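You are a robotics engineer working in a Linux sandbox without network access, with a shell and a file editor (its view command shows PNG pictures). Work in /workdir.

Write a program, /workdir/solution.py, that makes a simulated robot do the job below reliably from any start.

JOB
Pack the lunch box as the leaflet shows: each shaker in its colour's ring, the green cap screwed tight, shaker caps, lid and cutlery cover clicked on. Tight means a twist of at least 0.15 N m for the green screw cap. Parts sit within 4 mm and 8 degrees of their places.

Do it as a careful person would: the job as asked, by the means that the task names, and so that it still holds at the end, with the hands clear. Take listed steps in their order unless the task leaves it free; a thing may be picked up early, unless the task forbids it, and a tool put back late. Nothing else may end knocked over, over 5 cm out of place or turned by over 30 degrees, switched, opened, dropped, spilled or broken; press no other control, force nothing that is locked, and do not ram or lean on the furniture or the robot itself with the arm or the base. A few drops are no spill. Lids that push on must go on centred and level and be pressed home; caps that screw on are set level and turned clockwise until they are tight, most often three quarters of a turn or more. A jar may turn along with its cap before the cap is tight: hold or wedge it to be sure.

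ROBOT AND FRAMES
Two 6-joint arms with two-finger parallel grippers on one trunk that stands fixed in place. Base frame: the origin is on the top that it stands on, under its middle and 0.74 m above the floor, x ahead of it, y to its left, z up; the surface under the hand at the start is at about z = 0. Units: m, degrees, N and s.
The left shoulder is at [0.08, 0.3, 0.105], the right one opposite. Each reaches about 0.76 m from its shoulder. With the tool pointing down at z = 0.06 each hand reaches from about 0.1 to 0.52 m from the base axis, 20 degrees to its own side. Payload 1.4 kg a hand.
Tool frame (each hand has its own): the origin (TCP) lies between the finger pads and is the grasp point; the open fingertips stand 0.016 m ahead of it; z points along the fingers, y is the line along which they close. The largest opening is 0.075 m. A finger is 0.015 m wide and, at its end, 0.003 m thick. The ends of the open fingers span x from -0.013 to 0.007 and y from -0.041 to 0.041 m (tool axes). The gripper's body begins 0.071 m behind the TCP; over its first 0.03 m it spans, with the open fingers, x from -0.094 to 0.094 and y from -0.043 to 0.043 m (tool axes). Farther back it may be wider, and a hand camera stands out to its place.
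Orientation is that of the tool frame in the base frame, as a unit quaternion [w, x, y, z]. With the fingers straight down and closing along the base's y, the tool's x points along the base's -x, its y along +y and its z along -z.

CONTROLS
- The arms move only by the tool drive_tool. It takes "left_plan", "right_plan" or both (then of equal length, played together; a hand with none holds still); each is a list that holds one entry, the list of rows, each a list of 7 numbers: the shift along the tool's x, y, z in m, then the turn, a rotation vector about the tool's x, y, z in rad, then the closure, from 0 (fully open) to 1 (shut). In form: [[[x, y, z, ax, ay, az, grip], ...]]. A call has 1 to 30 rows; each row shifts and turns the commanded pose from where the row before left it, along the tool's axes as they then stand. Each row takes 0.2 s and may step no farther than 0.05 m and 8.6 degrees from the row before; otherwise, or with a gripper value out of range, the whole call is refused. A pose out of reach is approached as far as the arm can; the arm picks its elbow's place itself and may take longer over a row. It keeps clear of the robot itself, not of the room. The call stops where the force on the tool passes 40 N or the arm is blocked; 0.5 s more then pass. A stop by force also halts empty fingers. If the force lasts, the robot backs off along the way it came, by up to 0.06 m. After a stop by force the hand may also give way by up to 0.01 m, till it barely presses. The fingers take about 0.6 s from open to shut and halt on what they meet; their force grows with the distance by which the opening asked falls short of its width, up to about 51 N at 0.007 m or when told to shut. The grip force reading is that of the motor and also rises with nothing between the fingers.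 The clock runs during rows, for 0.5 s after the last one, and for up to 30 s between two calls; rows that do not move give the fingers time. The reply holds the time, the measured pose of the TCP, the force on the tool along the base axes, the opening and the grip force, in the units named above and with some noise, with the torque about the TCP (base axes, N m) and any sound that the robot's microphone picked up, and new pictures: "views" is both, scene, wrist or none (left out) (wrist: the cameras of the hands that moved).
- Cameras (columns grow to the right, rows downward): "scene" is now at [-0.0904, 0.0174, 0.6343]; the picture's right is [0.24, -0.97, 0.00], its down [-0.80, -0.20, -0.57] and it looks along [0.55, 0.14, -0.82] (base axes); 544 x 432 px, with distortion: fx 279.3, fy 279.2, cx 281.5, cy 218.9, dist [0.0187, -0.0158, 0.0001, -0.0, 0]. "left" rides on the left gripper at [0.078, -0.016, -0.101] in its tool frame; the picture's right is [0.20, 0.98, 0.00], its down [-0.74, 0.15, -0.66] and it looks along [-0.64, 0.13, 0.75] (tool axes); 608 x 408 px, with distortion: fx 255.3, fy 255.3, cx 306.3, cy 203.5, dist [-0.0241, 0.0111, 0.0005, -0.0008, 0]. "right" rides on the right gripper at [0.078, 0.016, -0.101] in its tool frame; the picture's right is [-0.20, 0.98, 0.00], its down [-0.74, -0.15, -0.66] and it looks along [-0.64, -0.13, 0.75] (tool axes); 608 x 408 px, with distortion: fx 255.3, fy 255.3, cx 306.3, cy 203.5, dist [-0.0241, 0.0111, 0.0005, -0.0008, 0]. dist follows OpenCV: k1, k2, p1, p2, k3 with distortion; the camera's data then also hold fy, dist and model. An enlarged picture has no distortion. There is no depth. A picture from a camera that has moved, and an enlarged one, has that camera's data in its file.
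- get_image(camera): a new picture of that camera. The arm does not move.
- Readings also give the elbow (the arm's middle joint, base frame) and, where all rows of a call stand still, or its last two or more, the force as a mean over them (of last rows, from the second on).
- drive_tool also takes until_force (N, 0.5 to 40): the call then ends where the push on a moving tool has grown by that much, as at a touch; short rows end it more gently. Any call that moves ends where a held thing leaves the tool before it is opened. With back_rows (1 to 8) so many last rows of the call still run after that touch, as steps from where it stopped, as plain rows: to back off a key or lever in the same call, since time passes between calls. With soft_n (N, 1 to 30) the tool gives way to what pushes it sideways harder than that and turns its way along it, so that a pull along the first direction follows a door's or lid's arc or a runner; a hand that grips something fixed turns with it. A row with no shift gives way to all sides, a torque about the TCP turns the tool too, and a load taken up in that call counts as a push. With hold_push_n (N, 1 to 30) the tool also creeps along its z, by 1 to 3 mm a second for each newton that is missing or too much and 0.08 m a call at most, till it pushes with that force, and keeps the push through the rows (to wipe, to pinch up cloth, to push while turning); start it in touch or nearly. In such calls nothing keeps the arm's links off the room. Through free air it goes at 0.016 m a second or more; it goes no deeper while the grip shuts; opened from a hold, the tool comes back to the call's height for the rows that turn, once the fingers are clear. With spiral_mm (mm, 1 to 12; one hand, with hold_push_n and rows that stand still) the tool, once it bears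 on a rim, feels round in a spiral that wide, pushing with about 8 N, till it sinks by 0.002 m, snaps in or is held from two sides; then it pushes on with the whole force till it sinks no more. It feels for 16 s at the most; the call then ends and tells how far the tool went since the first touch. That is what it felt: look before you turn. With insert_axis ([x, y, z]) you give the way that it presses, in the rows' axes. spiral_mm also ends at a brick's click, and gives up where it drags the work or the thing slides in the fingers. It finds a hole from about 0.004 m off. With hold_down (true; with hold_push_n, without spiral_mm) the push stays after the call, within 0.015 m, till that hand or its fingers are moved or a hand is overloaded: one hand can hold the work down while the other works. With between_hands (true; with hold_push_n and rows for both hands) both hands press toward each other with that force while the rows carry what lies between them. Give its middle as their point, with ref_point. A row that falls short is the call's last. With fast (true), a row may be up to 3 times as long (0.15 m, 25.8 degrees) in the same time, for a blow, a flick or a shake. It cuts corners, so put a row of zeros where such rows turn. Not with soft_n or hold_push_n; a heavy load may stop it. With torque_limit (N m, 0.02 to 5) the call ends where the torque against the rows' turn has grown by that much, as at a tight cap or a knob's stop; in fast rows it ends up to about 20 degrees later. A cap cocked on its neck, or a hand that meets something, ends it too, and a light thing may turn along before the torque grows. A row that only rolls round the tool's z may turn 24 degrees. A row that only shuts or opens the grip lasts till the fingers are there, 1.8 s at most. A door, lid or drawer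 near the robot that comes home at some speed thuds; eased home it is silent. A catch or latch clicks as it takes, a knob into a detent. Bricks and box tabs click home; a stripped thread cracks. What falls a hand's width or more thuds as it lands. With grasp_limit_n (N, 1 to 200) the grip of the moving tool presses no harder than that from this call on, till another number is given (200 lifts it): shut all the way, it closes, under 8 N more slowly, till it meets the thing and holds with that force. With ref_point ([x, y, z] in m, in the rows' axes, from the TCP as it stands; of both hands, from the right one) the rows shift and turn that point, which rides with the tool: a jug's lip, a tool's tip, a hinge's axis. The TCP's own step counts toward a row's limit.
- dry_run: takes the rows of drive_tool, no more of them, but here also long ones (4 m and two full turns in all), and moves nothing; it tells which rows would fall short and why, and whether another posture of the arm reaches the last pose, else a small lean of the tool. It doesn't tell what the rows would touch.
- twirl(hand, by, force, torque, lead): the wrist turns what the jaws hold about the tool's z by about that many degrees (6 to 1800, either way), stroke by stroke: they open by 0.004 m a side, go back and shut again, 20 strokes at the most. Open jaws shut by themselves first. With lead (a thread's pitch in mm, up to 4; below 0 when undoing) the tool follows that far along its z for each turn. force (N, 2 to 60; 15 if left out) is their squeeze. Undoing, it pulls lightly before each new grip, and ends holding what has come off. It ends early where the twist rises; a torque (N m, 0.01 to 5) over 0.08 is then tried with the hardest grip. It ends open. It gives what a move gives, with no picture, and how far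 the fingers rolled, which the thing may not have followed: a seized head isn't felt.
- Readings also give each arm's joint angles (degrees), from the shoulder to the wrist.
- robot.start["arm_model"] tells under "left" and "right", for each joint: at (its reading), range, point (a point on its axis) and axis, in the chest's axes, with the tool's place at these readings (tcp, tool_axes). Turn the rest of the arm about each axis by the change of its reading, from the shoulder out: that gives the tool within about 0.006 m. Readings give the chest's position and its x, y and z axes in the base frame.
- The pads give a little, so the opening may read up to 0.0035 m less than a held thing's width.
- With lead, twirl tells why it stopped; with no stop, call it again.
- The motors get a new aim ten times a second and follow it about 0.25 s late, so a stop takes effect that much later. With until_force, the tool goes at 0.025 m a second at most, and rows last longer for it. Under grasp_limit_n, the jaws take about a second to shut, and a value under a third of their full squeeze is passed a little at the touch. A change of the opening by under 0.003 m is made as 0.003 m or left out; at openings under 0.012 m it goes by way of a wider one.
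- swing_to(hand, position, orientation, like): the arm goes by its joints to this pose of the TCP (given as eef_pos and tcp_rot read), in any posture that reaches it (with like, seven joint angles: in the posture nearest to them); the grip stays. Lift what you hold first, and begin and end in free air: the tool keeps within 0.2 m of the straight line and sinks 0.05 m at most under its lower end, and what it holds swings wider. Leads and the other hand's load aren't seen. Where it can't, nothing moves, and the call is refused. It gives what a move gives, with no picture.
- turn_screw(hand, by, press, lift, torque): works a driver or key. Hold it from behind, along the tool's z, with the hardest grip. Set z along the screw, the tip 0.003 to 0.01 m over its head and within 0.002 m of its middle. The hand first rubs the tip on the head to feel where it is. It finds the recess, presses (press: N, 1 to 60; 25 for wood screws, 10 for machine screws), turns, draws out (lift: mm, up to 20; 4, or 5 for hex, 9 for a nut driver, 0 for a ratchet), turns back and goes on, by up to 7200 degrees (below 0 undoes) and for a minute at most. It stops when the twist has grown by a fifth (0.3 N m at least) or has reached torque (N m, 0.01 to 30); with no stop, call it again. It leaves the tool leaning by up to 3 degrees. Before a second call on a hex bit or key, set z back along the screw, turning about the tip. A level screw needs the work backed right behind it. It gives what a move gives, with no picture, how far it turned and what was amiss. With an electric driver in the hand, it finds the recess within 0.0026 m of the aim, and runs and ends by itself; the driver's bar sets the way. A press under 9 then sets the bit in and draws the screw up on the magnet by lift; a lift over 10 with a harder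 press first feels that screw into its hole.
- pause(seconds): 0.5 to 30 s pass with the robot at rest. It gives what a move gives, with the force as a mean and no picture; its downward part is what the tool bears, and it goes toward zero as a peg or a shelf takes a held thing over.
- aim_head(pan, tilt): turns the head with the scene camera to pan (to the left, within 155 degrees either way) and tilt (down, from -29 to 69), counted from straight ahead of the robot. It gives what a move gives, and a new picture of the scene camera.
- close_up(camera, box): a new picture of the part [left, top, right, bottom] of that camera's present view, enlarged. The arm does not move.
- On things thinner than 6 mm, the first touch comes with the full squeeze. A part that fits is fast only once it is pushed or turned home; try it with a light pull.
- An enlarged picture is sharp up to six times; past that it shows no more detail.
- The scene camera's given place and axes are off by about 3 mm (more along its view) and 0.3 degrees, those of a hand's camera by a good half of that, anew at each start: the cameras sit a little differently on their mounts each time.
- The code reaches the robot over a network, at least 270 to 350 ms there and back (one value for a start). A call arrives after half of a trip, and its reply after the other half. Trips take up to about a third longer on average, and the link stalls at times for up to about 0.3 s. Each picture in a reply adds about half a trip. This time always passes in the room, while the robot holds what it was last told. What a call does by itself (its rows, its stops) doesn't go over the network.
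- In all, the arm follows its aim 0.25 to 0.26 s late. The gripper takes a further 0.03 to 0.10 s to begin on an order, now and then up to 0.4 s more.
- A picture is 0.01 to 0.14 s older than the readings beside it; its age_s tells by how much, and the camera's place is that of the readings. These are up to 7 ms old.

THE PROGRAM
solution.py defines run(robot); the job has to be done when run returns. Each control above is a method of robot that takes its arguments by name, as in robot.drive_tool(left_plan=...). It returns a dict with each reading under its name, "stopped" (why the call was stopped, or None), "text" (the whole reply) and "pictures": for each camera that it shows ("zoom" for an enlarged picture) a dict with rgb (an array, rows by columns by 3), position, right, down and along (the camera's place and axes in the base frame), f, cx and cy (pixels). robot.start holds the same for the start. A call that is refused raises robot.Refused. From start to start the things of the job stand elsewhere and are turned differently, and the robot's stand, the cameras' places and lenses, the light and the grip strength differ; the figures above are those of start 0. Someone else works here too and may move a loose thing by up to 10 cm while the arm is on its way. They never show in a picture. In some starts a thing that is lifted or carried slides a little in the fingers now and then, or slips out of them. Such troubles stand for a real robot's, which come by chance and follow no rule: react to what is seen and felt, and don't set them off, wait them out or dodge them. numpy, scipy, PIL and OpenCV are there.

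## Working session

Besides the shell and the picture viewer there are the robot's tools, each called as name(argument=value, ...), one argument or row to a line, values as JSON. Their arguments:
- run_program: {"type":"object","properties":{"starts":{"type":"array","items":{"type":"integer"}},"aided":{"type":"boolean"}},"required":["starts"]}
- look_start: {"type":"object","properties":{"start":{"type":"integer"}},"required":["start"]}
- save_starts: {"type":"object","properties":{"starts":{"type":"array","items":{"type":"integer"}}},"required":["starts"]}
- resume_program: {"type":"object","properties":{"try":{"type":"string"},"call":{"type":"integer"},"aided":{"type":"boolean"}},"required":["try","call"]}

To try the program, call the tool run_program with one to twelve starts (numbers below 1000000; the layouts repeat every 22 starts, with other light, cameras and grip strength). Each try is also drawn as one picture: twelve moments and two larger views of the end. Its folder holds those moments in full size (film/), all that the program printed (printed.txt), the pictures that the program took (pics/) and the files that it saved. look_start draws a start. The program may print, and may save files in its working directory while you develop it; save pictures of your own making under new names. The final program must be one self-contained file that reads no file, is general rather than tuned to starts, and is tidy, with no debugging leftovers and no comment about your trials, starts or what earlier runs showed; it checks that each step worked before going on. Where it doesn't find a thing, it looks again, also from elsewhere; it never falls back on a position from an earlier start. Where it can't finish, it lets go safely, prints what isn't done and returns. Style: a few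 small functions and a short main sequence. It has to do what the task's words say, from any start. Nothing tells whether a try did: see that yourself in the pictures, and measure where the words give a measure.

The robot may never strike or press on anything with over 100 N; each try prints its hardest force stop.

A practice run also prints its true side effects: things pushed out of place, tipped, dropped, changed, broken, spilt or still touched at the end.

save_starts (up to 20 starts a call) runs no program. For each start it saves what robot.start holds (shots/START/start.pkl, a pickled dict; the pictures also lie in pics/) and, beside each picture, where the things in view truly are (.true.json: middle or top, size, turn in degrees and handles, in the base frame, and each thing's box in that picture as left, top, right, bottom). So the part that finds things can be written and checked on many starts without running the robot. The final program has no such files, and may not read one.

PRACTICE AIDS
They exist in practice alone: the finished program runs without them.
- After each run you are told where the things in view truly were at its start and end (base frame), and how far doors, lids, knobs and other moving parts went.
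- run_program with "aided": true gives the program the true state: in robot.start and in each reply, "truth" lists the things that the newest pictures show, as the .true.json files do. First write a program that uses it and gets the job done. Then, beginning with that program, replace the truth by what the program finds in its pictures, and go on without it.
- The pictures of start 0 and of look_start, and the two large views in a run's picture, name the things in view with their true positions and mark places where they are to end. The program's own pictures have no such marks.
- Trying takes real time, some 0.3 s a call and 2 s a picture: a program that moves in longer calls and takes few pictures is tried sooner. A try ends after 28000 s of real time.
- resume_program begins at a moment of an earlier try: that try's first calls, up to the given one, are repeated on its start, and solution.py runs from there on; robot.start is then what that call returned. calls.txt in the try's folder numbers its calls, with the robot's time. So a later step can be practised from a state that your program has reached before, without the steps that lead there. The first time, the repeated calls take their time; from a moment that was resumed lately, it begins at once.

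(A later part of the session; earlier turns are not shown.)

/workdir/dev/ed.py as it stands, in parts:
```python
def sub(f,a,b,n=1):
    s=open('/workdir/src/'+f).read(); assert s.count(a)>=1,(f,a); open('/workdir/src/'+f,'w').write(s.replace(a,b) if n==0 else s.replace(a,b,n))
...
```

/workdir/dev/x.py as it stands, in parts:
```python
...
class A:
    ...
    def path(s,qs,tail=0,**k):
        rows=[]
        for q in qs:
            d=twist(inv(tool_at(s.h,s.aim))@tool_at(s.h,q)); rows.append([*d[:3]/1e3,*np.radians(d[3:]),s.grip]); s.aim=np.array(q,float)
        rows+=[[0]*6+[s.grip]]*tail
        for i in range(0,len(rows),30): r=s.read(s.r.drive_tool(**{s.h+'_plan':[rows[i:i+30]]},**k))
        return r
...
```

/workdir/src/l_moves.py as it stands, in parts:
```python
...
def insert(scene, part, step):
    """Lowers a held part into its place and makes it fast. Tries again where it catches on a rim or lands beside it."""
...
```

View /workdir/runs/052_start2/film.png

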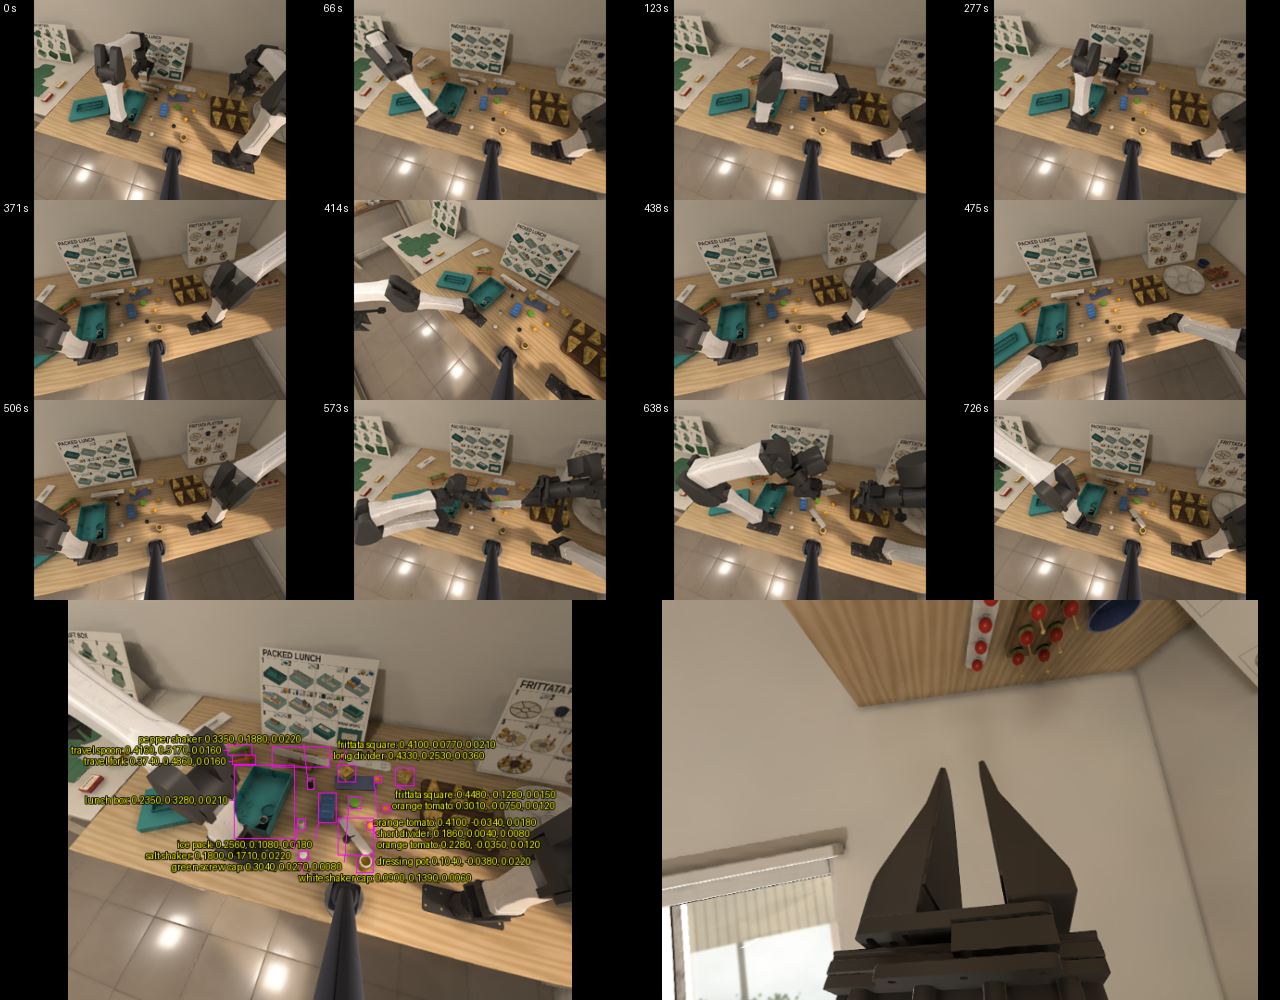

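```bash
cd /workdir; cat src/g_arm.py; sed -n 225,250p src/l_moves.py
```

```text
# ---------------------------------------------------------------- arms

LAG = np.array([0.45, 0.55, 0.7, 0.8, 0.8, 0.68])
STIFFNESS = np.radians([80, 80, 80, 10, 10, 10])
ROW_UNITS = np.repeat([0.001, np.pi / 180], 3)
WIDEST, SINK = 75.0, (0, 0, -10)
# An arm's errors: shift of its foot, offsets of its joints, give of its big and small joints, pose of its tool.
USUAL_ERRORS = np.r_[np.zeros(9), 0.07, 0.5, np.zeros(6)]
ERROR_SPREAD = np.r_[8, 8, 8, 1, 1, 1, 2.5, 2.5, 2.5, 0.04, 0.2, 1.2, 1.2, 1.2, 0.2, 0.2, 0.2]


class Trouble(Exception):
    """A step did not work."""


def joint_errors(errors, joints):
    return errors[3:9] + np.repeat(errors[9:11], 3) * burden(joints)


def true_tool(hand, errors, joints):
    return pose(errors[:3]) @ tool_at(hand, joints + joint_errors(errors, joints)) @ pose(errors[11:14], errors[14:])


class Arm:
    """One arm. `joints` are as read, `goal` is where they were last sent, and `pose` is where the tool truly is."""

    def __init__(self, robot, hand):
        self.robot, self.hand = robot, hand
        self.errors, self.lag = USUAL_ERRORS.copy(), {way: LAG.copy() for way in (-1, 1)}
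        self.aim, self.sent, self.sense, self.sag = None, None, np.zeros(6), np.zeros(6)
        self.closure, self.squeeze, self.push, self.snapped, self.refused = 0.0, 200, 0, False, []
        self.read(robot.start)
        self.goal = self.joints
        self.frame = View(robot.start['pictures'][hand])
        self.mount = self.stated_mount = inv(tool_at(hand, self.joints)) @ self.frame.pose

    def read(self, reply):
        rotation = Rotation.from_quat(np.roll(reply[self.hand + '_tcp_rot'], -1)).as_rotvec(degrees=True)
        self.joints = joints_for(self.hand, pose(1000 * np.array(reply[self.hand + '_eef_pos']), rotation))
        self.opening, self.torque = 1000 * reply[self.hand + '_opening'], reply[self.hand + '_moment'][2]
        self.clench = reply[self.hand + '_grasp_force']
        self.load = reply.get(self.hand + '_mean force', reply[self.hand + '_contact_force'])[2]
        self.snapped |= 'snap' in reply.get('text', '')

    @property
    def pose(self):
        return self.tool(self.joints)

    @property
    def gape(self):
        """How wide the fingers are open, or are about to be."""
        return max(self.opening, (1 - self.closure) * WIDEST)

    def tool(self, joints):
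        return true_tool(self.hand, self.errors, joints)

    def camera(self, joints, errors):
        return true_tool(self.hand, errors, joints) @ self.mount

    def solve(self, tool):
        """The joint readings at which the tool truly has this pose."""
        joints = joints_for(self.hand, pose(-self.errors[:3]) @ tool @ pose(-self.errors[11:14], -self.errors[14:]))
        return joints - joint_errors(self.errors, joints - self.errors[3:9])

    def bodies(self):
        limbs = links(self.hand, self.joints + joint_errors(self.errors, self.joints))
        return hand_bodies(self.pose, self.opening) + [(solids, pose(self.errors[:3]) @ at) for solids, at in zip(LIMBS, limbs)]

    def regain(self):
        """Makes the commanded pose known again. It drifts with time, and jumps when either arm is stopped."""
        self.sense, self.sag, self.push = np.zeros(6), np.zeros(6), 0
        for rise in (0, 8, 20):
            aim = np.clip(joints_for(self.hand, shift(z=rise) @ tool_at(self.hand, self.joints)), LOWEST, HIGHEST)
            tool = tool_at(self.hand, aim)
            tool[:3, 3] = tool[:3, 3].round(1)
            orientation = np.roll(Rotation.from_matrix(tool[:3, :3]).as_quat(), 1)
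            try:
                self.read(self.robot.swing_to(hand=self.hand, position=list(tool[:3, 3] / 1000), orientation=list(orientation)))
            except self.robot.Refused:
                continue
            self.aim, self.goal, self.sent = aim, aim, tool
            return
        self.aim, self.goal, self.sent = self.joints, self.joints, tool_at(self.hand, self.joints)

    def _rows(self, aim):
        """The fewest rows that take the command to these joint angles. The robot takes rows to four decimals."""
        aim = np.clip(aim, LOWEST - (0, 0, 1.5, 0, 0, 0), HIGHEST)
        for count in range(int(abs(aim - self.aim).max() / 12) + 1, 200):
            sent, rows = self.sent, []
            for joints in np.linspace(self.aim, aim, count + 1)[1:]:
                rows.append((twist(inv(sent) @ tool_at(self.hand, joints)) * ROW_UNITS).round(4))
                sent = sent @ pose(*np.split(rows[-1] / ROW_UNITS, 2))
            if (norm(np.reshape(rows / ROW_UNITS, (-1, 2, 3)), axis=2) < (45, 8.4)).all():
                break
        self.aim, self.sent = aim, sent
        return [[*row, self.closure] for row in rows]

    def command(self, aims):
        """Sends the command through these joint angles, and lets the arm come to rest unless it pushes.

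        When a light grip settles, the robot takes that for a loss and stops; then the move is taken up again."""
        rows = [row for aim in [*aims, *[aims[-1]] * (0 if self.push else 2)] for row in self._rows(aim)]
        for first in range(0, len(rows), 30):
            reply = self.robot.drive_tool(**{self.hand + '_plan': [rows[first:first + 30]]}, grasp_limit_n=self.squeeze)
            self.read(reply)
            if 'out of reach' in reply['text'] and 'at its end' not in reply['text']:
                self.refused.append(self.joints)
            if reply['stopped'] or 'out of reach' in reply['text']:
                meant = self.goal, self.sense, self.sag, self.push
                self.regain()
                if self.squeeze < LIGHT and self.clench > 0.7 and 'left the tool' in str(reply['stopped']):
                    self.goal, self.sense, self.sag, self.push = meant
                    return self.command(aims[norm(np.subtract(aims, self.joints), axis=1).argmin():])
                raise Trouble(f'the {self.hand} arm was stopped: {reply["stopped"] or "out of reach"}')

    def lead(self, joints, force):
        """How far the command has to lead the soft joints for the tool to push straight down."""
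        heights = np.array([tool_at(self.hand, joints + step)[2, 3] for step in np.r_[np.zeros((1, 6)), 0.01 * np.eye(6)]])
        return -force * np.degrees(heights[1:] - heights[0]) / 10 / STIFFNESS

    def follow(self, path):
        """Takes the joints along a path. The command leads each joint by what its friction holds it back."""
        if self.aim is None:
            self.regain()
        aims = []
        for joints in path:
            moved = joints - self.goal
            self.sense, self.goal = np.where(abs(moved) > 0.03, np.sign(moved), self.sense), joints
            lag = np.where(self.sense > 0, self.lag[1], self.lag[-1]) + (0, 0.055 * abs(burden(joints)[1]), 0, 0, 0, 0)
            aims.append(joints + self.sense * lag + self.sag + (self.push and self.lead(joints, self.push)))
        self.command(aims)

    def land(self, tool, within, path, onward):
        """Brings the tool to a pose, each joint the way that it will go on, and again while it is off. Learns friction."""
        joints, self.sag = self.solve(tool), np.zeros(6)
        sense = np.where(self.solve(shift(*onward) @ tool) - joints < -0.1, -1, 1)
        for _ in range(6):
            self.follow([*path, *(joints - sense * back for back in (1.5, 1.5, 0.9, 0.5, 0.2, 0))])
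            slight = np.clip(joints - self.joints, -0.3, 0.3)
            for way, lag in self.lag.items():
                self.lag[way] = np.clip(lag + 0.3 * (sense == way) * way * slight, LAG - 0.35, LAG + 0.35)
            if norm((self.pose - tool)[:3, 3] * (1, 1, 0.3)) < within:
                break
            path, self.sag = (), self.sag + 0.7 * np.clip(joints - self.joints - slight, -1.5, 1.5)

    def line(self, start, end, step):
        """The joint angles along a straight line between two poses of the tool."""
        way = twist(inv(start) @ end)
        shares = np.linspace(0, 1, int(max(norm(way[:3]), 1.5 * norm(way[3:])) / step) + 2)[1:]
        return [self.solve(start @ pose(share * way[:3], share * way[3:])) for share in shares]

    def slide(self, tool, step=8):
        self.follow(self.line(self.tool(self.goal), tool, step))

    def settle(self, tool, soft=False):
        """Lowers the tool onto a pose, by short stages that make up for the joints' lag, or till it meets something.
        Gives how far it is left above the pose."""
        start = self.tool(self.goal)[2, 3] - tool[2, 3]
        for up in [up for up in (20, 16, 12, 8, 4) if up < start - 1] + [0, 0, 0]:
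            turning_back = self.sense * (self.solve(shift(z=up) @ tool) - self.goal) < -0.03
            self.sag = self.sag * ~turning_back
            self.slide(shift(z=up) @ tool, 8 if up == 20 else 2)
            short = self.pose[2, 3] - tool[2, 3]
            if self.load > (3.5 if soft else 4.5) and short > up + 1 or not up and short < 0.7:
                break
            self.sag = self.sag + 0.7 * np.clip(self.goal - self.joints, -1, 1)
        note('    settle', up, round(self.load, 1), twist(inv(tool) @ self.pose)[:3].round(1))
        return short

    def feel(self):
        """Feels round for the hole that a held thing stands beside, and pushes it in."""
        rows = [[[0, 0, 0, 0, 0, 0, self.closure]] * 3]
        self.read(self.robot.drive_tool(**{self.hand + '_plan': rows}, grasp_limit_n=self.squeeze, hold_push_n=10,
                                        spiral_mm=5, insert_axis=list(-self.pose[2, :3])))
        self.regain()

    def press(self, force):
        self.push = force
        self.follow([self.goal])

    def relax(self):
        """Takes all load off what the tool touches."""
        self.sense, self.sag, self.push, self.goal = np.zeros(6), np.zeros(6), 0, self.joints
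        self.follow([self.goal])

    def grip(self, opening, force=200):
        """Moves the fingers. The jolt of that can make the robot stop; then they are told once more."""
        self.closure, self.squeeze = float(np.clip(1 - opening / WIDEST, 0, 1)), force
        try:
            self.command([self.aim])
        except Trouble:
            self.command([self.aim])

    def look(self, points=None):
        """A picture from the hand's camera: all of it, or enlarged to show some points."""
        if points is None:
            view = View(self.robot.get_image(camera=self.hand)['pictures'][self.hand])
        else:
            self.frame.pose = self.camera(self.joints, self.errors)
            view = View(self.robot.close_up(camera=self.hand, box=self.frame.crop(points))['pictures']['zoom'])
        self.joints = view.joints = joints_for(self.hand, view.pose @ inv(self.stated_mount))
        view.opening = self.opening
        return self.place(view)

    def place(self, view):
        """Gives a view of this arm its true pose, and the hand as a screen."""
        view.pose = self.camera(view.joints, self.errors)
        view.screens = hand_bodies(self.tool(view.joints), view.opening)
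        return view
# ---------------------------------------------------------------- picking up and putting down

def poise(scene, part, at, hold):
    """The tool's pose for a hold on a part at a pose, and the pose clear above that."""
    cost, tool = stance(scene, part, at, hold)
    if cost > 130:
        raise Trouble(f'the {hold.arm.hand} hand cannot get there with the {part.name}')
    return tool, shift(z=headroom(scene, part, at)) @ tool


def widest(scene, part, hold, tool):
    """The opening that leaves the fingers most play between a part and what is round it."""
    def play(opening):
        gap = room(scene, [tool, shift(z=12) @ tool], *hand_points(hold.arm.hand, opening), part).min()
        guard = min(crowding(hold.arm.solve(shift(z=up) @ tool), opening) for up in (0, 20, 40))
        return min(gap + 2.5, guard - 2, (opening - hold.width) / 2) + 0.03 * opening

    in_tray = part.kind in CUTLERY and part.pose[2, 3] > 50
    return hold.width + 3 if in_tray else max(np.minimum(hold.gape + np.arange(0, 13, 2), WIDEST), key=play)


def approach(scene, part, hold):
    """Brings the open hand over a part, following it if it has been moved. Gives the tool's pose for the grip."""
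    arm, off = hold.arm, np.inf
    for _ in range(6):
        tool, above = poise(scene, part, part.steady, hold)
```

```bash
cd /workdir; cat src/h_scene.py; sed -n 60,123p src/c_parts.py
```

```text
# ---------------------------------------------------------------- the scene

SURE = 0.15  # A find is beyond doubt with so much more than its kind's merit.


class Part:
    """A thing in the room. It rides on its carrier, a part or an arm, if it has one.

    `doubt` is how far off its place may be. One that is `adrift` has been lost and may lie on anything; `ghosts` are
    the places where it was looked for in vain. `shade` is its brightness, between black and white till it is seen from near."""

    def __init__(self, name, kind):
        self.name, self.kind, self.carrier, self.offset = name, kind, None, shift(z=kind.foot)
        self.found, self.adrift, self.doubt, self.shade, self.ghosts, self.pulls = False, False, 7.0, -0.6, [], []
        self.period, self.hold, self.origin, self.lookout, self.failures = kind.period, None, None, None, []

    @property
    def root(self):
        return self.carrier.root if isinstance(self.carrier, Part) else self

    @property
    def known(self):
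        return self.root.found

    @property
    def pose(self):
        return self.offset if self.carrier is None else self.carrier.pose @ self.offset

    @property
    def fallen(self):
        return lean(self.pose) > 60

    @property
    def footing(self):
        """The level pose under it."""
        return level(self.pose, self.pose[2, 3] - self.kind.toppled[2, 3] * self.fallen)

    @property
    def steady(self):
        """Its pose to plan a grip for: level unless it clearly leans, with the same place for the fingers."""
        lift = shift(z=np.mean(self.kind.pads))
        return self.pose if lean(self.pose) > 6 else level(self.pose @ lift) @ inv(lift)

    @property
    def body(self):
        return self.kind.solids, self.pose

    @property
    def hem(self):
        return carried(self.pose, self.kind.hem)

    def put(self, at, carrier=None):
        self.found, self.carrier, self.offset = True, carrier, at if carrier is None else inv(carrier.pose) @ at

    def lay(self, flat):
        """Counts a divider as a thing that lies flat, or as one that stands."""
        upright = THINGS[self.name]
        if upright.thin and flat == self.kind.thin:
            frame = turn(z=180 * (self.pose[2, 1] < 0)) @ inv(upright.toppled) if flat else upright.toppled
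            self.kind, self.offset = upright.on_side if flat else upright, self.offset @ frame

    def lose(self, z=None):
        self.lay(False)
        self.put(level(self.footing, max(self.footing[2, 3], 0) if z is None else z))
        self.found, self.adrift, self.doubt = False, True, 7.0

    def like(self, at):
        """Of the poses that look the same as this one, the one nearest to the part's present heading."""
        off = heading(at[:, 0]) - heading(self.pose[:, 0])
        return at @ turn(z=(wrapped(off, self.period) if self.period else 0) - off)


class Scene:
    """The robot and what it knows of the things round it."""

    def __init__(self, robot):
        self.robot = robot
        self.arms = [Arm(robot, hand) for hand in SIDE]
        self.parts = {name: Part(name, kind) for name, kind in THINGS.items()}
        self.done, self.borders = set(), None

    def __getitem__(self, name):
        return self.parts[name]

    @property
    def zone(self):
        """The middle and the radius of where the things of the job may lie, which is before their leaflet."""
        leaflet = self['leaflet']
        return (carried(leaflet.pose, (-200, 0, 0))[:2], 660) if leaflet.known else ((250, 0), 1000)

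    def bodies(self, *but):
        return [part.body for part in self.parts.values() if part.known and part not in but]

    def loose(self):
        """The things of the job that lie by themselves."""
        return [part for part in self.parts.values() if part.kind.holds and part.carrier is None]

    def stake_out(self):
        """Takes the stretch of table that the things of the job lie on as the one to work in."""
        self.borders = ConvexHull(np.concatenate([part.hem[:, :2] for part in self.loose() if part.known])).equations

    def beyond(self, points):
        return (points[..., :2] @ self.borders[:, :2].T + self.borders[:, 2]).max(-1)


def ground(scene, part, at):
    """The height of what a part would lie on at this place."""
    flat = [other.body for other in scene.parts.values() if other.known and other.kind in (TRAY, DISH, BOX, LID, COVER)]
    return max(100 - cast(flat, np.r_[at[:2, 3], 100], np.array([[0, 0, -1.0]]))[0][0], 0) if part.kind.small else at[2, 3]


def pick_out(scene, part, views, surer=0.0, around=(250, 0), radius=1000):
    """Where some pictures show a part lying, apart from other things that are known; None if they don't."""
    kind, best, found = part.kind, part.kind.merit + surer, None
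    taken = [other.body for other in scene.parts.values() if other is not part and other.known
             and (other.kind.solids[0].colour == kind.solids[0].colour or other.kind in (LEAFLET, BOARD) or other.kind.small)]
    for shape in (kind, kind.on_side) if part.adrift and (kind.thin or kind in (POT, SALT, PEPPER, FRITTATA)) else (kind,):
        for merit, at, view in search(views, shape, part.footing[2, 3], np.array(around), radius, taken):
            sight = view.eye - at[:3, 3]
            at = shift(*sight * (ground(scene, part, at) - at[2, 3]) / sight[2]) @ at
            at = part.like(at) if shape is kind else at @ kind.toppled
            merit -= 0.17 * any(apart(at, ghost) < 20 for ghost in part.ghosts)
            if merit > best:
                best, found = merit, at
    return found


def find(scene, parts, views, *zone):
    """Puts those of some parts that are missing where the pictures show them."""
    for part in parts:
        if not part.known and (at := pick_out(scene, part, views, *zone)) is not None:
            part.put(at)


def orient(scene, views):
    """Takes the empty box to lie end for end, if its white and black rings show clearly better that way."""
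    def merit(at):
        fits = (Fit([view], BOX.solids[1:5], at, (3, 3, 0, 0, 0, 0), 4, [(BOX.solids[:1], at)], most=150) for view in views)
        return max(fit.score * min(fit.count / 50, 1) for fit in fits)

    box = scene['box']
    if box.known and not scene.done and merit(box.pose @ turn(z=180)) > max(merit(box.pose) + 0.3, 0.58):
        box.put(box.pose @ turn(z=180))


def head_view(scene, pan, crops):
    """Enlarged pictures from the head at this pan. `crops` gives their boxes for the whole picture."""
    whole = View(scene.robot.aim_head(pan=pan, tilt=58)['pictures']['scene'])
    views = [View(scene.robot.close_up(camera='scene', box=box)['pictures']['zoom']) for box in crops(whole)]
    for view in views:
        view.screens = [body for arm in scene.arms for body in arm.bodies()]
    return views


def halves(view):
    boxes = (np.tile(view.centre, 2) + view.focal[0] * np.array([-0.35, y - 0.28, 0.35, y + 0.28]) for y in (-0.24, 0.24))
    return [[int(edge) for edge in box] for box in boxes]


def survey(scene, parts, postures):
    """Looks the table over from the head for these parts, with the arms out of the way in some postures.
    Gives the pictures."""
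    views, leaflet = [], scene['leaflet']
    for posture in postures:
        for arm in scene.arms:
            stow(scene, arm, posture)
        views += [view for pan in (-70, -42, -14, 70, 42, 14) for view in head_view(scene, pan, halves)]
    arms = [view.screens for view in views]
    for part in parts:
        for view, screens in zip(views, arms):
            view.screens = screens + [leaflet.body] * leaflet.known
        if part.name == 'rack':
            for _, at, _ in search(views, RACKED, 0, np.zeros(2), 1200)[:1]:
                part.put(at)
                scene['long divider'].put(at @ shift(0, 22, 6))
                scene['short divider'].put(at @ shift(0, -22, 6))
        elif part.name == 'rest':
            if scene['fork'].known:
                part.put(level(scene['fork'].pose, 0) @ shift(y=26.5))
        else:
            if part.adrift:
                find(scene, [part], views, SURE, part.pose[:2, 3], 150)
            find(scene, [part], views, *((SURE, *scene.zone) if part.kind.holds else ()))
    orient(scene, views)
    return views

def shaker(colour):
    solids = [Solid(colour, drum(10, 0, 35.5)), Solid('steel', lathe([(8.1, 35.5), (8.1, 40.5), (7, 42.7)]))]
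    return Kind(solids, 0, 2.5, 2, holds=[(0, 0, 0, 20)], pads=(19, 35), force=25)


def shaker_cap(colour):
    body = Solid(colour, lathe([(11.9, 0), (11.9, 11.2), (7, 12)]))
    return Kind([body], 0, 2.5, merit=0.57, holds=[(0, 0, 0, 23.8)], pads=(1.5, 11))


def cutlery(colour, head):
    solids = [Solid(colour, rounded(93, 10.2, 0, 8, 2.8, -21)), Solid(colour, head)]
    return Kind(solids, 360, 3, 2, merit=0.52, foot=12, holds=[(0, -5, 0, 10), (180, 5, 0, 10)], pads=(2, 8), force=25)


def divider(length, notch, place):
    """It is held toward one end, so that the hand's camera sees that end. Lying flat it is held by its edges."""
    shape = np.r_[block(length, 3, 2, 34), block(length - 4, 3, 0, 36)], block(4, 3, notch, notch + 18)
    kind = Kind([Solid('white', *shape)], 180, 5, foot=6, holds=[(0, place, 0, 3)], pads=(18, 36))
    kind.toppled = shift(0, 18, 1.5) @ turn(x=90)
    kind.on_side = Kind([Solid('white', *(carried(kind.toppled, points) for points in shape))], 180, 4,
                        holds=[(0, along, 0, 36) for along in (-42, -56)], pads=(-1.5, 3), force=25)
    return kind


FLOOR, ROW = 3.6, 35.75
POT_X, SALT_X, PEPPER_X, SEATS_X = 28.6, 66.6, 95.3, (88.7, 22.9, 55.8)
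BOX = Kind([Solid('teal', block(226, 146, 0, 42), block(220, 140, FLOOR, 42)),
            *ring('white', 10.75, SALT_X), *ring('black', 10.75, PEPPER_X), *ring('teal', 20.75, POT_X),
            *slot(0, 110), *slot(90, 70), *slot(180, 110), *slot(270, 70),
            *(Solid('teal', drum(11, FLOOR, 5.5, x, -ROW), drum(8, FLOOR, 5.5, x, -ROW)) for x in SEATS_X)], 360, 9,
           holds=[(angle, 25, across, 3) for angle, across in ((0, 71.5), (0, -71.5), (180, 71.5), (180, -71.5))], pads=(26, 42))
LID = Kind([Solid('teal', block(233.5, 153.5, 0, 25)),
            Solid('teal', np.r_[block(149.5, 55.5, 25, 35.8), block(145.3, 51.3, 38, 38)], block(144.5, 50.5, 25, 38)),
            Solid('teal', block(144.5, 2.6, 25, 34.3))], 180, 9, holds=[(0, 0, 0, 55.5)], pads=(27, 38))
COVER = Kind([Solid('white', block(157, 62.6, 0, 9)), Solid('white', block(48.5, 11.4, 9, 20))], 180, 5,
             holds=[(0, 0, 0, 12), (90, 0, 0, 50)], pads=(10.5, 20))
LONG_DIVIDER, SHORT_DIVIDER = divider(219, 18, -55), divider(139, 0, -24)
ICE_PACK = Kind([Solid('blue', rounded(92, 46, 0, 36, 5.7))], 180, 5, holds=[(0, 0, 0, 46)], pads=(19, 33), force=25)
FRITTATA = Kind([Solid('yellow', rounded(42.6, 42.6, 0, 30, 2.7))], 90, 4, holds=[(0, 0, 0, 43)], pads=(13, 28), force=3)
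TOMATO = Kind([Solid('tomato', globe(12.3) + (0, 0, 12))], 0, 2.5, holds=[(0, 0, 0, 24)], pads=(8.5, 18), force=3)
POT = Kind([Solid('amber', drum(20, 0, 34)), Solid('white', lathe([(17.2, 34), (17.2, 42.7), (16, 44)]), drum(14, 34, 44))],
           0, 2.5, 2, holds=[(0, 0, 0, 40)], pads=(18, 34), force=15)
SALT, PEPPER, WHITE_CAP, BLACK_CAP = shaker('white'), shaker('black'), shaker_cap('white'), shaker_cap('black')
GREEN_CAP = Kind([Solid('green', lathe([(21.2, 0), (21.2, 11.9), (18.5, 15.5)]))], 0, 3, holds=[(0, 0, 0, 43)], pads=(1.5, 12))
SPOON = cutlery('green', lathe([(6, 0.2), (10, 8)]) * (2.24, 1, 1) + (46, 0, 0))
FORK = cutlery('orange', np.r_[block(31.5, 20, 2.5, 5.5, 51.75), block(1, 9, 2.5, 5.5, 25.5)])
CUTLERY = (SPOON, FORK)

LEAFLET = Kind([Solid('teal', carried(turn(y=30), block(0.6, 94.5, 13, 75, -0.3, -150))),
                Solid('white', [(x, y, z) for x, z in ((0, 0), (151, 262), (186, 0)) for y in (-213, 213)])], 360, 8)
BOARD = Kind([Solid('walnut', block(240, 226, 0, 10)), Solid('yellow', block(214, 200, 10, 40))], 180, 9, merit=0.2)
TRAY = Kind([Solid('slate', block(146, 62, 0, 6))], 180, 6)
DISH = Kind([Solid('white', block(163, 46, 0, 6))], 180, 5)
RACK = Kind([Solid('oak', block(100, 15, 0, 19, 0, y)) for y in (-31, -13, 13, 31)], 180, 5)
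REST = Kind([Solid('oak', block(10, 86, 0, 12, x)) for x in (-42, 42)], 180, 5)
RACKED = Kind([Solid('white', block(219, 3, 6, 42, 0, 22)), Solid('white', block(139, 3, 6, 42, 0, -22)), *RACK.solids], 360, 5, 2)

THINGS = {'leaflet': LEAFLET, 'box': BOX, 'lid': LID, 'cover': COVER, 'rack': RACK, 'long divider': LONG_DIVIDER,
          'short divider': SHORT_DIVIDER, 'board': BOARD, 'tray': TRAY, 'dish': DISH, 'ice pack': ICE_PACK,
          'pot': POT, 'frittata 1': FRITTATA, 'frittata 2': FRITTATA, 'tomato 1': TOMATO, 'tomato 2': TOMATO,
          'tomato 3': TOMATO, 'salt shaker': SALT, 'pepper shaker': PEPPER, 'green cap': GREEN_CAP, 'white cap': WHITE_CAP,
          'black cap': BLACK_CAP, 'spoon': SPOON, 'fork': FORK, 'rest': REST}
```

```bash
cd /workdir; for s in 19 0; do echo "== $s"; grep -n -v -E "^\s+(at|blur|side view|comb)|^$" runs/052_start$s/log.txt | sed -n '/INJECT/,$p' | cut -c1-150 | head -44; done
```

```text
== 19
16:INJECT long divider 0.22 [464. 115.  99.  -1. -12.  53.]
17:  LIES [(array([467., 132.,  20.]), -92.0, 90, [0.018, 0.021])]
19:Trouble: opened on purpose
20:--- long divider # 108
21:flat left 35 16.8 [486. 129.   0.  -0.  -0.  88.]
24:  wide long divider 0.12 0.09 [-2.9  5.3  9.   0.4  0.9 -3.7]
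25:  lengthwise long divider 0.12 0.17 [ 0.1  0.5  5.5  0.2  1.4 -0.9]
26:  search long divider 0.12 184 [-3.3 18.4  0.   0.  -0.  -0.5]
27:  locate long divider 0.93 199 [-1.4 16.1 13.7  4.1 -0.3 -0.6]
29:  locate long divider 0.97 397 [ 0.9 -0.9  4.4 -2.9  1.2  0.1]
30:  locate long divider 0.97 303 [-0.   0.  -0.1 -0.6 -0.  -0. ]
31:    settle 0 1.0 [0.6 0.7 0.1]
32:  grasp long divider [ 0.1  0.6  0.3 -0.   0.1  0.2] opening 37.9 36 26.2
33:  notch [0.38, 0.44, 0.32, 0.36, 0.4, 0.36]
34:  meeting 13 125
35:  offered 0.25 [  1.1   0.  -11.6   0.1  -3.5  -0.4] [-0.   3.1 -1.1  0.2  0.5  0.9]
36:  taken [ 3.9  3.5 -0.8 -0.5  1.3  0.8] 0.0 37.9 37.900000000000006
38:Trouble: the right hand missed the long divider
39:--- long divider # 185
40:  meeting 13 125
41:  offered 0.16 [ 1.9  0.7 -8.   0.1 -1.5 -0.7] [ 0.4  3.1 -1.7  0.2  0.4  0.7]
42:  taken [ 2.7  2.2 -1.8 -0.4  0.9  0.7] 0.0 40.9 37.900000000000006
44:Trouble: the right hand missed the long divider
45:--- long divider # 201
46:  in hand long divider 0.67 323 [-2.6  0.3  3.2 -0.3 -0.5 -2.1]
47:    settle 0 2.3 [-0.4 -0.1 -0.4]
48:flat left 24 64.2 [472. 129.  18.  -0.  -0. -92.]
50:  wide long divider 0.65 0.65 [ 1.6 -2.1  0.4 -0.  -0.3  0.9]
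51:  lengthwise long divider 0.65 0.64 [ 0.  0. -0.  0.  0.  0.]
52:  search long divider 0.65 308 [ 1.5 -2.   0.  -0.  -0.   1. ]
53:  locate long divider 0.65 308 [ 1.7 -2.   0.2 -0.  -0.3  0.9]
54:  wide long divider 0.66 0.67 [ 0.2 -0.   0.1 -0.  -0.2 -0. ]
55:  lengthwise long divider 0.66 0.66 [-0.2  0.   0.   0.   0.2  0. ]
56:  locate long divider 0.66 308 [ 0.2 -0.   0.  -0.  -0.2 -0. ]
57:    settle 0 1.2 [-0.1 -0.1  0. ]
58:  grasp long divider [-0.1  0.4 -0.3 -0.3  0.   0.1] opening 37.9 36 25.9
59:  notch [0.85, 0.85, 0.84, 0.82, 0.83, 0.8]
60:  meeting 12 122
61:#235 heard: thud
62:  offered 0.09 [ 1.5  1.2  0.7  0.3 -0.8 -0.4] [-0.9  0.8 -1.2 -0.2  0.4  0.3]
63:  taken [-0.4 -0.4  1.4  0.  -0.3 -0.2] 0.0 41.2 0.0
65:Trouble: the right hand missed the long divider
66:--- long divider # 243
92:Trouble: no hand can get at the long divider
== 0
16:INJECT long divider 0.95 [307. 245.  52.   0.  -0. -98.]
17:  LIES [(array([281., 236.,  26.]), -100.0, 91, [0.004, 0.048])]
19:Trouble: opened on purpose
20:--- long divider # 107
46:Trouble: no hand can get at the long divider
47:--- long divider # 241
73:Trouble: no hand can get at the long divider
74:--- long divider # 373
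100:Trouble: no hand can get at the long divider
101:--- long divider # 506
127:Trouble: no hand can get at the long divider
128:--- long divider # 639
133:Traceback (most recent call last):
134:  File "/workdir/dev/harness.py", line 66, in run
135:    try: fn(R)
136:         ~~^^^
137:  File "solution.py", line 25, in run
138:    work(scene); finish(scene)
139:    ~~~~^^^^^^^
140:  File "/workdir/src/m_job.py", line 105, in work
141:    seek(scene, [scene[step.base].root, scene[step.part]])
142:    ~~~~^^^^^^^^^^^^^^^^^^^^^^^^^^^^^^^^^^^^^^^^^^^^^^^^^^
143:  File "/workdir/src/l_moves.py", line 219, in seek
145:    ~~~~^^^^^^^^^^^^^^^^^^^^^^^^^
146:  File "/workdir/src/l_moves.py", line 202, in comb
147:    travel(scene, arm, tool)
148:    ~~~~~~^^^^^^^^^^^^^^^^^^
149:  File "/workdir/src/i_route.py", line 116, in travel
150:    arm.land(tool, within, route(scene, arm, joints) if abs(joints - arm.goal).max() > 3 else (), onward)
151:    ~~~~~~~~^^^^^^^^^^^^^^^^^^^^^^^^^^^^^^^^^^^^^^^^^^^^^^^^^^^^^^^^^^^^^^^^^^^^^^^^^^^^^^^^^^^^^^^^^^^^^
152:  File "/workdir/src/g_arm.py", line 138, in land
153:    self.follow([*path, *(joints - sense * back for back in (1.5, 1.5, 0.9, 0.5, 0.2, 0))])
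154:    ~~~~~~~~~~~^^^^^^^^^^^^^^^^^^^^^^^^^^^^^^^^^^^^^^^^^^^^^^^^^^^^^^^^^^^^^^^^^^^^^^^^^^^^
155:  File "/workdir/src/g_arm.py", line 131, in follow
156:    self.command(aims)
157:    ~~~~~~~~~~~~^^^^^^
158:  File "/workdir/src/g_arm.py", line 104, in command
159:    reply = self.robot.drive_tool(**{self.hand + '_plan': [rows[first:first + 30]]}, grasp_limit_n=self.squeeze)
160:  File "/workdir/dev/harness.py", line 26, in f
161:    if s.n>s.cap: raise KeyboardInterrupt('cap')
162:                  ^^^^^^^^^^^^^^^^^^^^^^^^^^^^^^
163:KeyboardInterrupt: cap
```

```bash
cd /workdir; for s in 11 18; do echo "== $s"; grep -n -v -E "^\s+(at|blur|side view|comb)|^$" runs/052_start$s/log.txt | sed -n '/INJECT short/,$p' | cut -c1-150 | head -40; done
```

```text
== 11
57:INJECT short divider 0.74 [316.  36.  95.   2.   4. -14.]
58:  LIES [(array([276.,  -4.,   9.]), -91.0, 90, [0.007, 0.01])]
60:Trouble: opened on purpose
61:--- short divider # 210
63:plan short divider 10.5 ('right', 35.0) None 10.3 2.7
66:  wide short divider 0.52 0.5 [ 3.  -2.6  3.8 -3.7 -0.8 -0.9]
67:  propped short divider 0.52 0.83 333 [  4.5 -17.2  19.2  44.1  -5.5  -2.1]
68:  locate short divider 0.83 333 [  4.5 -17.2  19.2  44.1  -5.5  -2.1]
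71:  propped short divider 0.77 0.84 216 [ 3.7 -2.8 20.2 -0.3  5.8 -0.2]
72:  locate short divider 0.77 228 [ 3.6 -3.  25.6  0.2 -1.9 -0.5]
75:  wide short divider 0.69 0.78 [ 3.4 -1.2 13.4  1.4 -2.6 -0.9]
76:  propped short divider 0.69 0.84 261 [ 8.6  2.  12.5  6.4 -8.6 -1. ]
77:  locate short divider 0.84 261 [ 8.6  2.  12.5  6.4 -8.6 -1. ]
80:  wide short divider 0.09 0.14 [-1.7  1.6  4.6 -0.5 -1.3  3.9]
81:  propped short divider 0.09 0.85 221 [-13.8 -13.   -6.3   2.1   8.   -1.6]
82:  locate short divider 0.85 221 [-13.8 -13.   -6.3   2.1   8.   -1.6]
85:  wide short divider 0.54 0.15 [  3.    1.5 -11.2  -1.9   1.    1. ]
86:  propped short divider 0.54 0.78 238 [-3.6  3.8 14.1 -2.  -1.1  0.5]
87:  locate short divider 0.78 238 [-3.6  3.8 14.1 -2.  -1.1  0.5]
90:  wide short divider 0.59 0.79 [-7.5  2.5  2.1  0.1 -1.8 -0.1]
91:  propped short divider 0.79 0.79 278 [ 9.5  2.4 28.8 -0.1 -9.6 -0.2]
92:  locate short divider 0.79 237 [-7.5  2.5  2.1  0.1 -1.8 -0.1]
94:Trouble: the short divider does not keep its place
95:--- short divider # 273
96:draw -1.7971788837340745 [31. 25. 77. 51. 90. -2.] [453. -73. 115.] [ -37. -103.]
99:  wide short divider 0.11 0.19 [ 6.1 -5.6  2.   4.2 -5.9  5.4]
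100:  lengthwise short divider 0.11 0.2 [-31.2  -7.4   4.4  37.    9.8   6.3]
101:  search short divider 0.2 184 [-100.2   31.7   38.6   38.7    2.7   11. ]
102:  locate short divider 0.85 132 [-101.5   32.3   38.5   41.1    2.4   10.5]
103:flat left 45 19.3 [535.  77.  53.   1.  -2. -90.]
105:  wide short divider 0.23 0.23 [-5.3 -1.7  1.6 -2.   1.7  0.5]
106:  lengthwise short divider 0.23 0.26 [11.8  0.1  1.5 -2.8 -0.7  0.1]
107:  search short divider 0.23 251 [-9.8 12.1 -0.4 -2.4  0.7  0.2]
108:  propped short divider 0.81 0.98 127 [  1.9   6.9 -49.8   3.1  -2.   -0.2]
109:  locate short divider 0.98 127 [ -8.5  17.  -50.5   0.7  -1.3   0. ]
111:Trouble: the left hand cannot get there with the short divider
112:--- short divider # 281
114:Trouble: no hand can get at the short divider
115:--- short divider # 281
116:plan short divider 20.2 ('left', 35.0) None 20.1 2.7
== 18
53:INJECT short divider 0.52 [347. 183. 110.   4.   7. -35.]
54:  LIES [(array([374., 211.,  42.]), -7.0, 92, [0.017, 0.066])]
56:Trouble: opened on purpose
57:--- short divider # 200
76:plan short divider 2.8 ('left', 24.0) None 2.8 2.6
79:  wide short divider 0.21 0.11 [ 0.6 -0.3 -0.6  3.1  0.2  0.7]
80:  propped short divider 0.21 0.72 298 [ 1.4 -1.9 -6.2  9.9  0.4  0.6]
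81:  locate short divider 0.72 298 [ 1.4 -1.9 -6.2  9.9  0.4  0.6]
82:    settle 0 1.1 [ 0.7  0.4 -0.3]
83:  grasp short divider [ 0.4  0.7 -0.   0.1 -0.1 -0.1] opening 0.0 3 19.5
85:Trouble: the fingers missed the short divider
86:--- short divider # 317
87:plan short divider 5.6 ('left', 35.0) None 5.5 3.3
90:  wide short divider 0.42 0.38 [-2.2  6.8 16.2  9.9 -1.2 -0. ]
91:  propped short divider 0.42 0.72 297 [ -3.1   3.9   6.5 -16.1  -0.3  -0.5]
92:  locate short divider 0.72 297 [ -3.1   3.9   6.5 -16.1  -0.3  -0.5]
93:    settle 0 0.9 [0.2 0.3 0.1]
94:  grasp short divider [ 0.3 -0.1  0.   0.  -0.3 -0.1] opening 0.0 3 23.2
96:Trouble: the fingers missed the short divider
97:--- short divider # 332
98:plan short divider 7.7 ('left', 24.0) None 7.7 3.3
101:  wide short divider 0.17 0.27 [-0.7  3.7 -0.4 14.3  0.2  0.5]
102:  propped short divider 0.17 0.72 297 [-5.2 -4.3  4.5 13.7 -7.5 -0.5]
103:  locate short divider 0.72 297 [-5.2 -4.3  4.5 13.7 -7.5 -0.5]
104:    settle 0 1.4 [ 0.8 -0.1  0.8]
105:  grasp short divider [ 0.7 -0.2  0.9 -0.2  0.   0. ] opening 0.0 3 24.1
107:Trouble: the fingers missed the short divider
108:--- short divider # 348
109:plan short divider 3.4 ('left', 12.0) None 0.7 3.3
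112:  wide short divider 0.36 0.37 [-5.9  7.1 11.8 13.1  4.2  0.1]
113:  search short divider 0.36 310 [   6.9  -29.6    4.6   -8.  -131.2 -115. ]
114:  propped short divider 0.61 0.64 332 [-0.3  4.2  0.3  3.4 -0.3  3.9]
115:  lost short divider 0.61 278
117:Trouble: the short divider is not where it was
118:--- short divider # 351
120:Trouble: no hand can get at the short divider
121:--- short divider # 396
123:Trouble: no hand can get at the short divider
124:--- short divider # 440
126:Trouble: no hand can get at the short divider
```

```bash
cd /workdir; ls runs/051_start318 | head; sed -n '5,9p' runs/051_start318/calls.txt | cut -c1-300; cat dev/build.py; cat src/f_search.py
```

```text
calls.txt
film
film.png
pics
printed.txt
solution.py
5 18.0 s drive_tool
6 20.2 s drive_tool
7 22.7 s aim_head
8 23.2 s close_up
9 23.6 s close_up
"""Joins src into one self-contained solution.py without the development notes."""
import glob,re,sys
parts=[]
for f in sorted(glob.glob('/workdir/src/*.py')):
    parts.append(''.join(l for l in open(f) if not re.match(r'\s*(note\(|scene\.robot\.(keep|mark)\()',l)).strip('\n'))
s='\n\n\n'.join(parts)+'\n'; compile(s,'solution.py','exec')
assert not re.search(r'note\(|robot\.(last|n\b|keep|mark)|open\(',s)
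open(sys.argv[1] if len(sys.argv)>1 else '/workdir/solution.py','w').write(s); print(len(s.splitlines()),'lines')
# ---------------------------------------------------------------- finding things

def within_reach(points):
    return (np.hypot(points[:, 0] - 60, abs(points[:, 1]) - 300) < 780) & (points[:, 0] > -130)


def vacant(bodies, points):
    """Which points lie outside the hulls of all these bodies."""
    return np.all([(carried(inv(at), points) @ solid.planes[0][:, :3].T + solid.planes[0][:, 3]).max(-1) > 4
                   for solids, at in [*bodies, (STAND, np.eye(4))] for solid in solids], 0)


def rim_match(view, kind, places, z, gap, stride=1):
    """For places (x, y, heading): how well the picture has the kind's colours a gap inside its outline and not outside."""
    angle = np.radians(places[:, 2])
    spin, middle = np.complex64(np.exp(1j * angle))[:, None], np.complex64(places[:, :2] @ (1, 1j))[:, None]
    pixel = np.hypot(abs(middle - complex(*view.eye[:2])), view.eye[2]) / view.focal[0]
    gap, steps = np.float32(np.maximum(gap, np.minimum(3.5 * pixel, 6))), []
    for colour, points, normals, spans in kind.rims:
        points, normals = (np.complex64(part[::stride] @ (1, 1j)) * spin for part in (points, normals))
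        points += middle
        far_side = ((points - complex(*view.eye[:2])) * normals.conj()).real > 0
        heights = np.where(far_side, *np.float32(z + spans[::stride, ::-1].T))
        probes = (points + way * normals for way in (-gap, gap))
        inner, outer = (view.shows(colour, cv2.merge([probe.real, probe.imag, heights])) for probe in probes)
        steps.append(np.where(np.minimum(inner, outer) < 0, 0.2, inner * (1 - 0.9 * outer)))
    return np.hstack(steps).mean(1)


def candidates(view, kind, z, around, radius, count, taken):
    """The best few places of a kind in one picture, each as its match and its pose."""
    stride = max(1, int(0.6 * kind.step * view.focal[0] / norm(view.eye - np.r_[around[:2], 0])))
    coloured = cv2.dilate(view.likeness(kind.rims[0][0])[::stride, ::stride], np.ones((5, 5))) > 50
    spots = view.at_height(np.argwhere(coloured)[:, ::-1] * stride, z + kind.rims[0][3].mean())
    spots[:, :2] = (spots[:, :2] / kind.step).round() * kind.step
    near = (norm(spots[:, :2] - around[:2], axis=1) < radius + kind.radius) & within_reach(spots)
    spots = np.unique(spots[near].round(2), axis=0)
    spots = spots[~view.hidden(spots)]
    if not len(spots):
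        return []
    middle = kind.rims[0][1].mean(0)
    headings = np.arange(0, max(kind.period, 1), np.degrees(1.4 * kind.step / norm(kind.rims[0][1] - middle, axis=1).max()))
    offsets = np.array([np.r_[-turn(z=angle)[:2, :2] @ middle, angle] for angle in headings])
    places = (spots[:, None] * (1, 1, 0) + offsets).reshape(-1, 3)
    for stride, kept in ((4, 1500), (1, 300)):
        batches = np.array_split(places, len(places) // 20000 + 1)
        match = np.concatenate([rim_match(view, kind, batch, z, kind.step, stride) for batch in batches])
        if stride == 1:
            match *= vacant(taken, places * (1, 1, 0) + (0, 0, z + 6))
        best = np.argsort(-match)[:kept]
        places, match = places[best], match[best]
    found = []
    for value, (x, y, angle) in zip(match, places):
        if value > 0.25 and len(found) < count and all(norm(at[:2, 3] - (x, y)) > 5 * kind.step for _, at in found):
            found.append((value, pose((x, y, z), (0, 0, angle))))
    return found


def search(views, kind, z, around, radius, taken=()):
    """The likely poses of a kind of thing at a height, near a point and outside some bodies. Each comes with its merit
    and the view that shows it; the best is the first."""
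    rough = [(value, at, view) for view in views for value, at in candidates(view, kind, z, around, radius, 4, taken)]
    tried, fitted = [], []
    for _, at, view in sorted(rough, key=lambda item: -item[0]):
        if len(tried) == 12 or sum(apart(at, other) < 4 * kind.step for other in tried) > 3:
            continue
        tried.append(at)
        for guess in (at, at @ turn(z=180)) if kind.period == 360 else (at,):
            loose = (2 * kind.step, 2 * kind.step, 0, 0, 0, 6 if kind.period else 0)
            fit = Fit([view], kind.solids, guess, loose, 2 * kind.step, most=250)
            place = np.r_[fit.pose[:2, 3], heading(fit.pose[:, 0])]
            match = rim_match(view, kind, place[None], z, 1 + 0.4 * kind.step)[0]
            if norm(place[:2] - around[:2]) < radius and vacant(taken, carried(fit.pose, 0.6 * kind.hem + (0, 0, 6))).all():
                fitted.append((np.sqrt(match * fit.score), fit.pose, view))
    return sorted(fitted, key=lambda item: -item[0])
```

```bash
cd /workdir; python3 - <<'E'
import sys; sys.path.insert(0,'dev')
from ed import *
sub('c_parts.py',"holds=[(0, along, 0, 36) for along in (-42, -56)], pads","holds=[(0, -along, 0, 35) for along in (42, 56, 90) if along < length / 2], pads")
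E
python3 dev/build.py; python3 tmp/lint.py | head; awk 'length>130' solution.py | wc -l; timeout 500 python3 tmp/dryflat.py 1 3 7 2>&1 | tail -12 | cut -c1-200; cp -r src tmp/src_053; cp solution.py tmp/solution_053.py
```

```text
2329 lines
unused local rest scene
unused local click scene
unused local screw scene
[(1948, 134), (1952, 138)]
9
3 3s flat left 0 10.7   meeting 12 23   meeting 13 170   regrip flat left 0 10.7   meeting 12 30   meeting 14 251   regrip
7 3s flat left 12 61.8   meeting 13 154   regrip flat right 24 6.1   meeting 14 149   regrip
```

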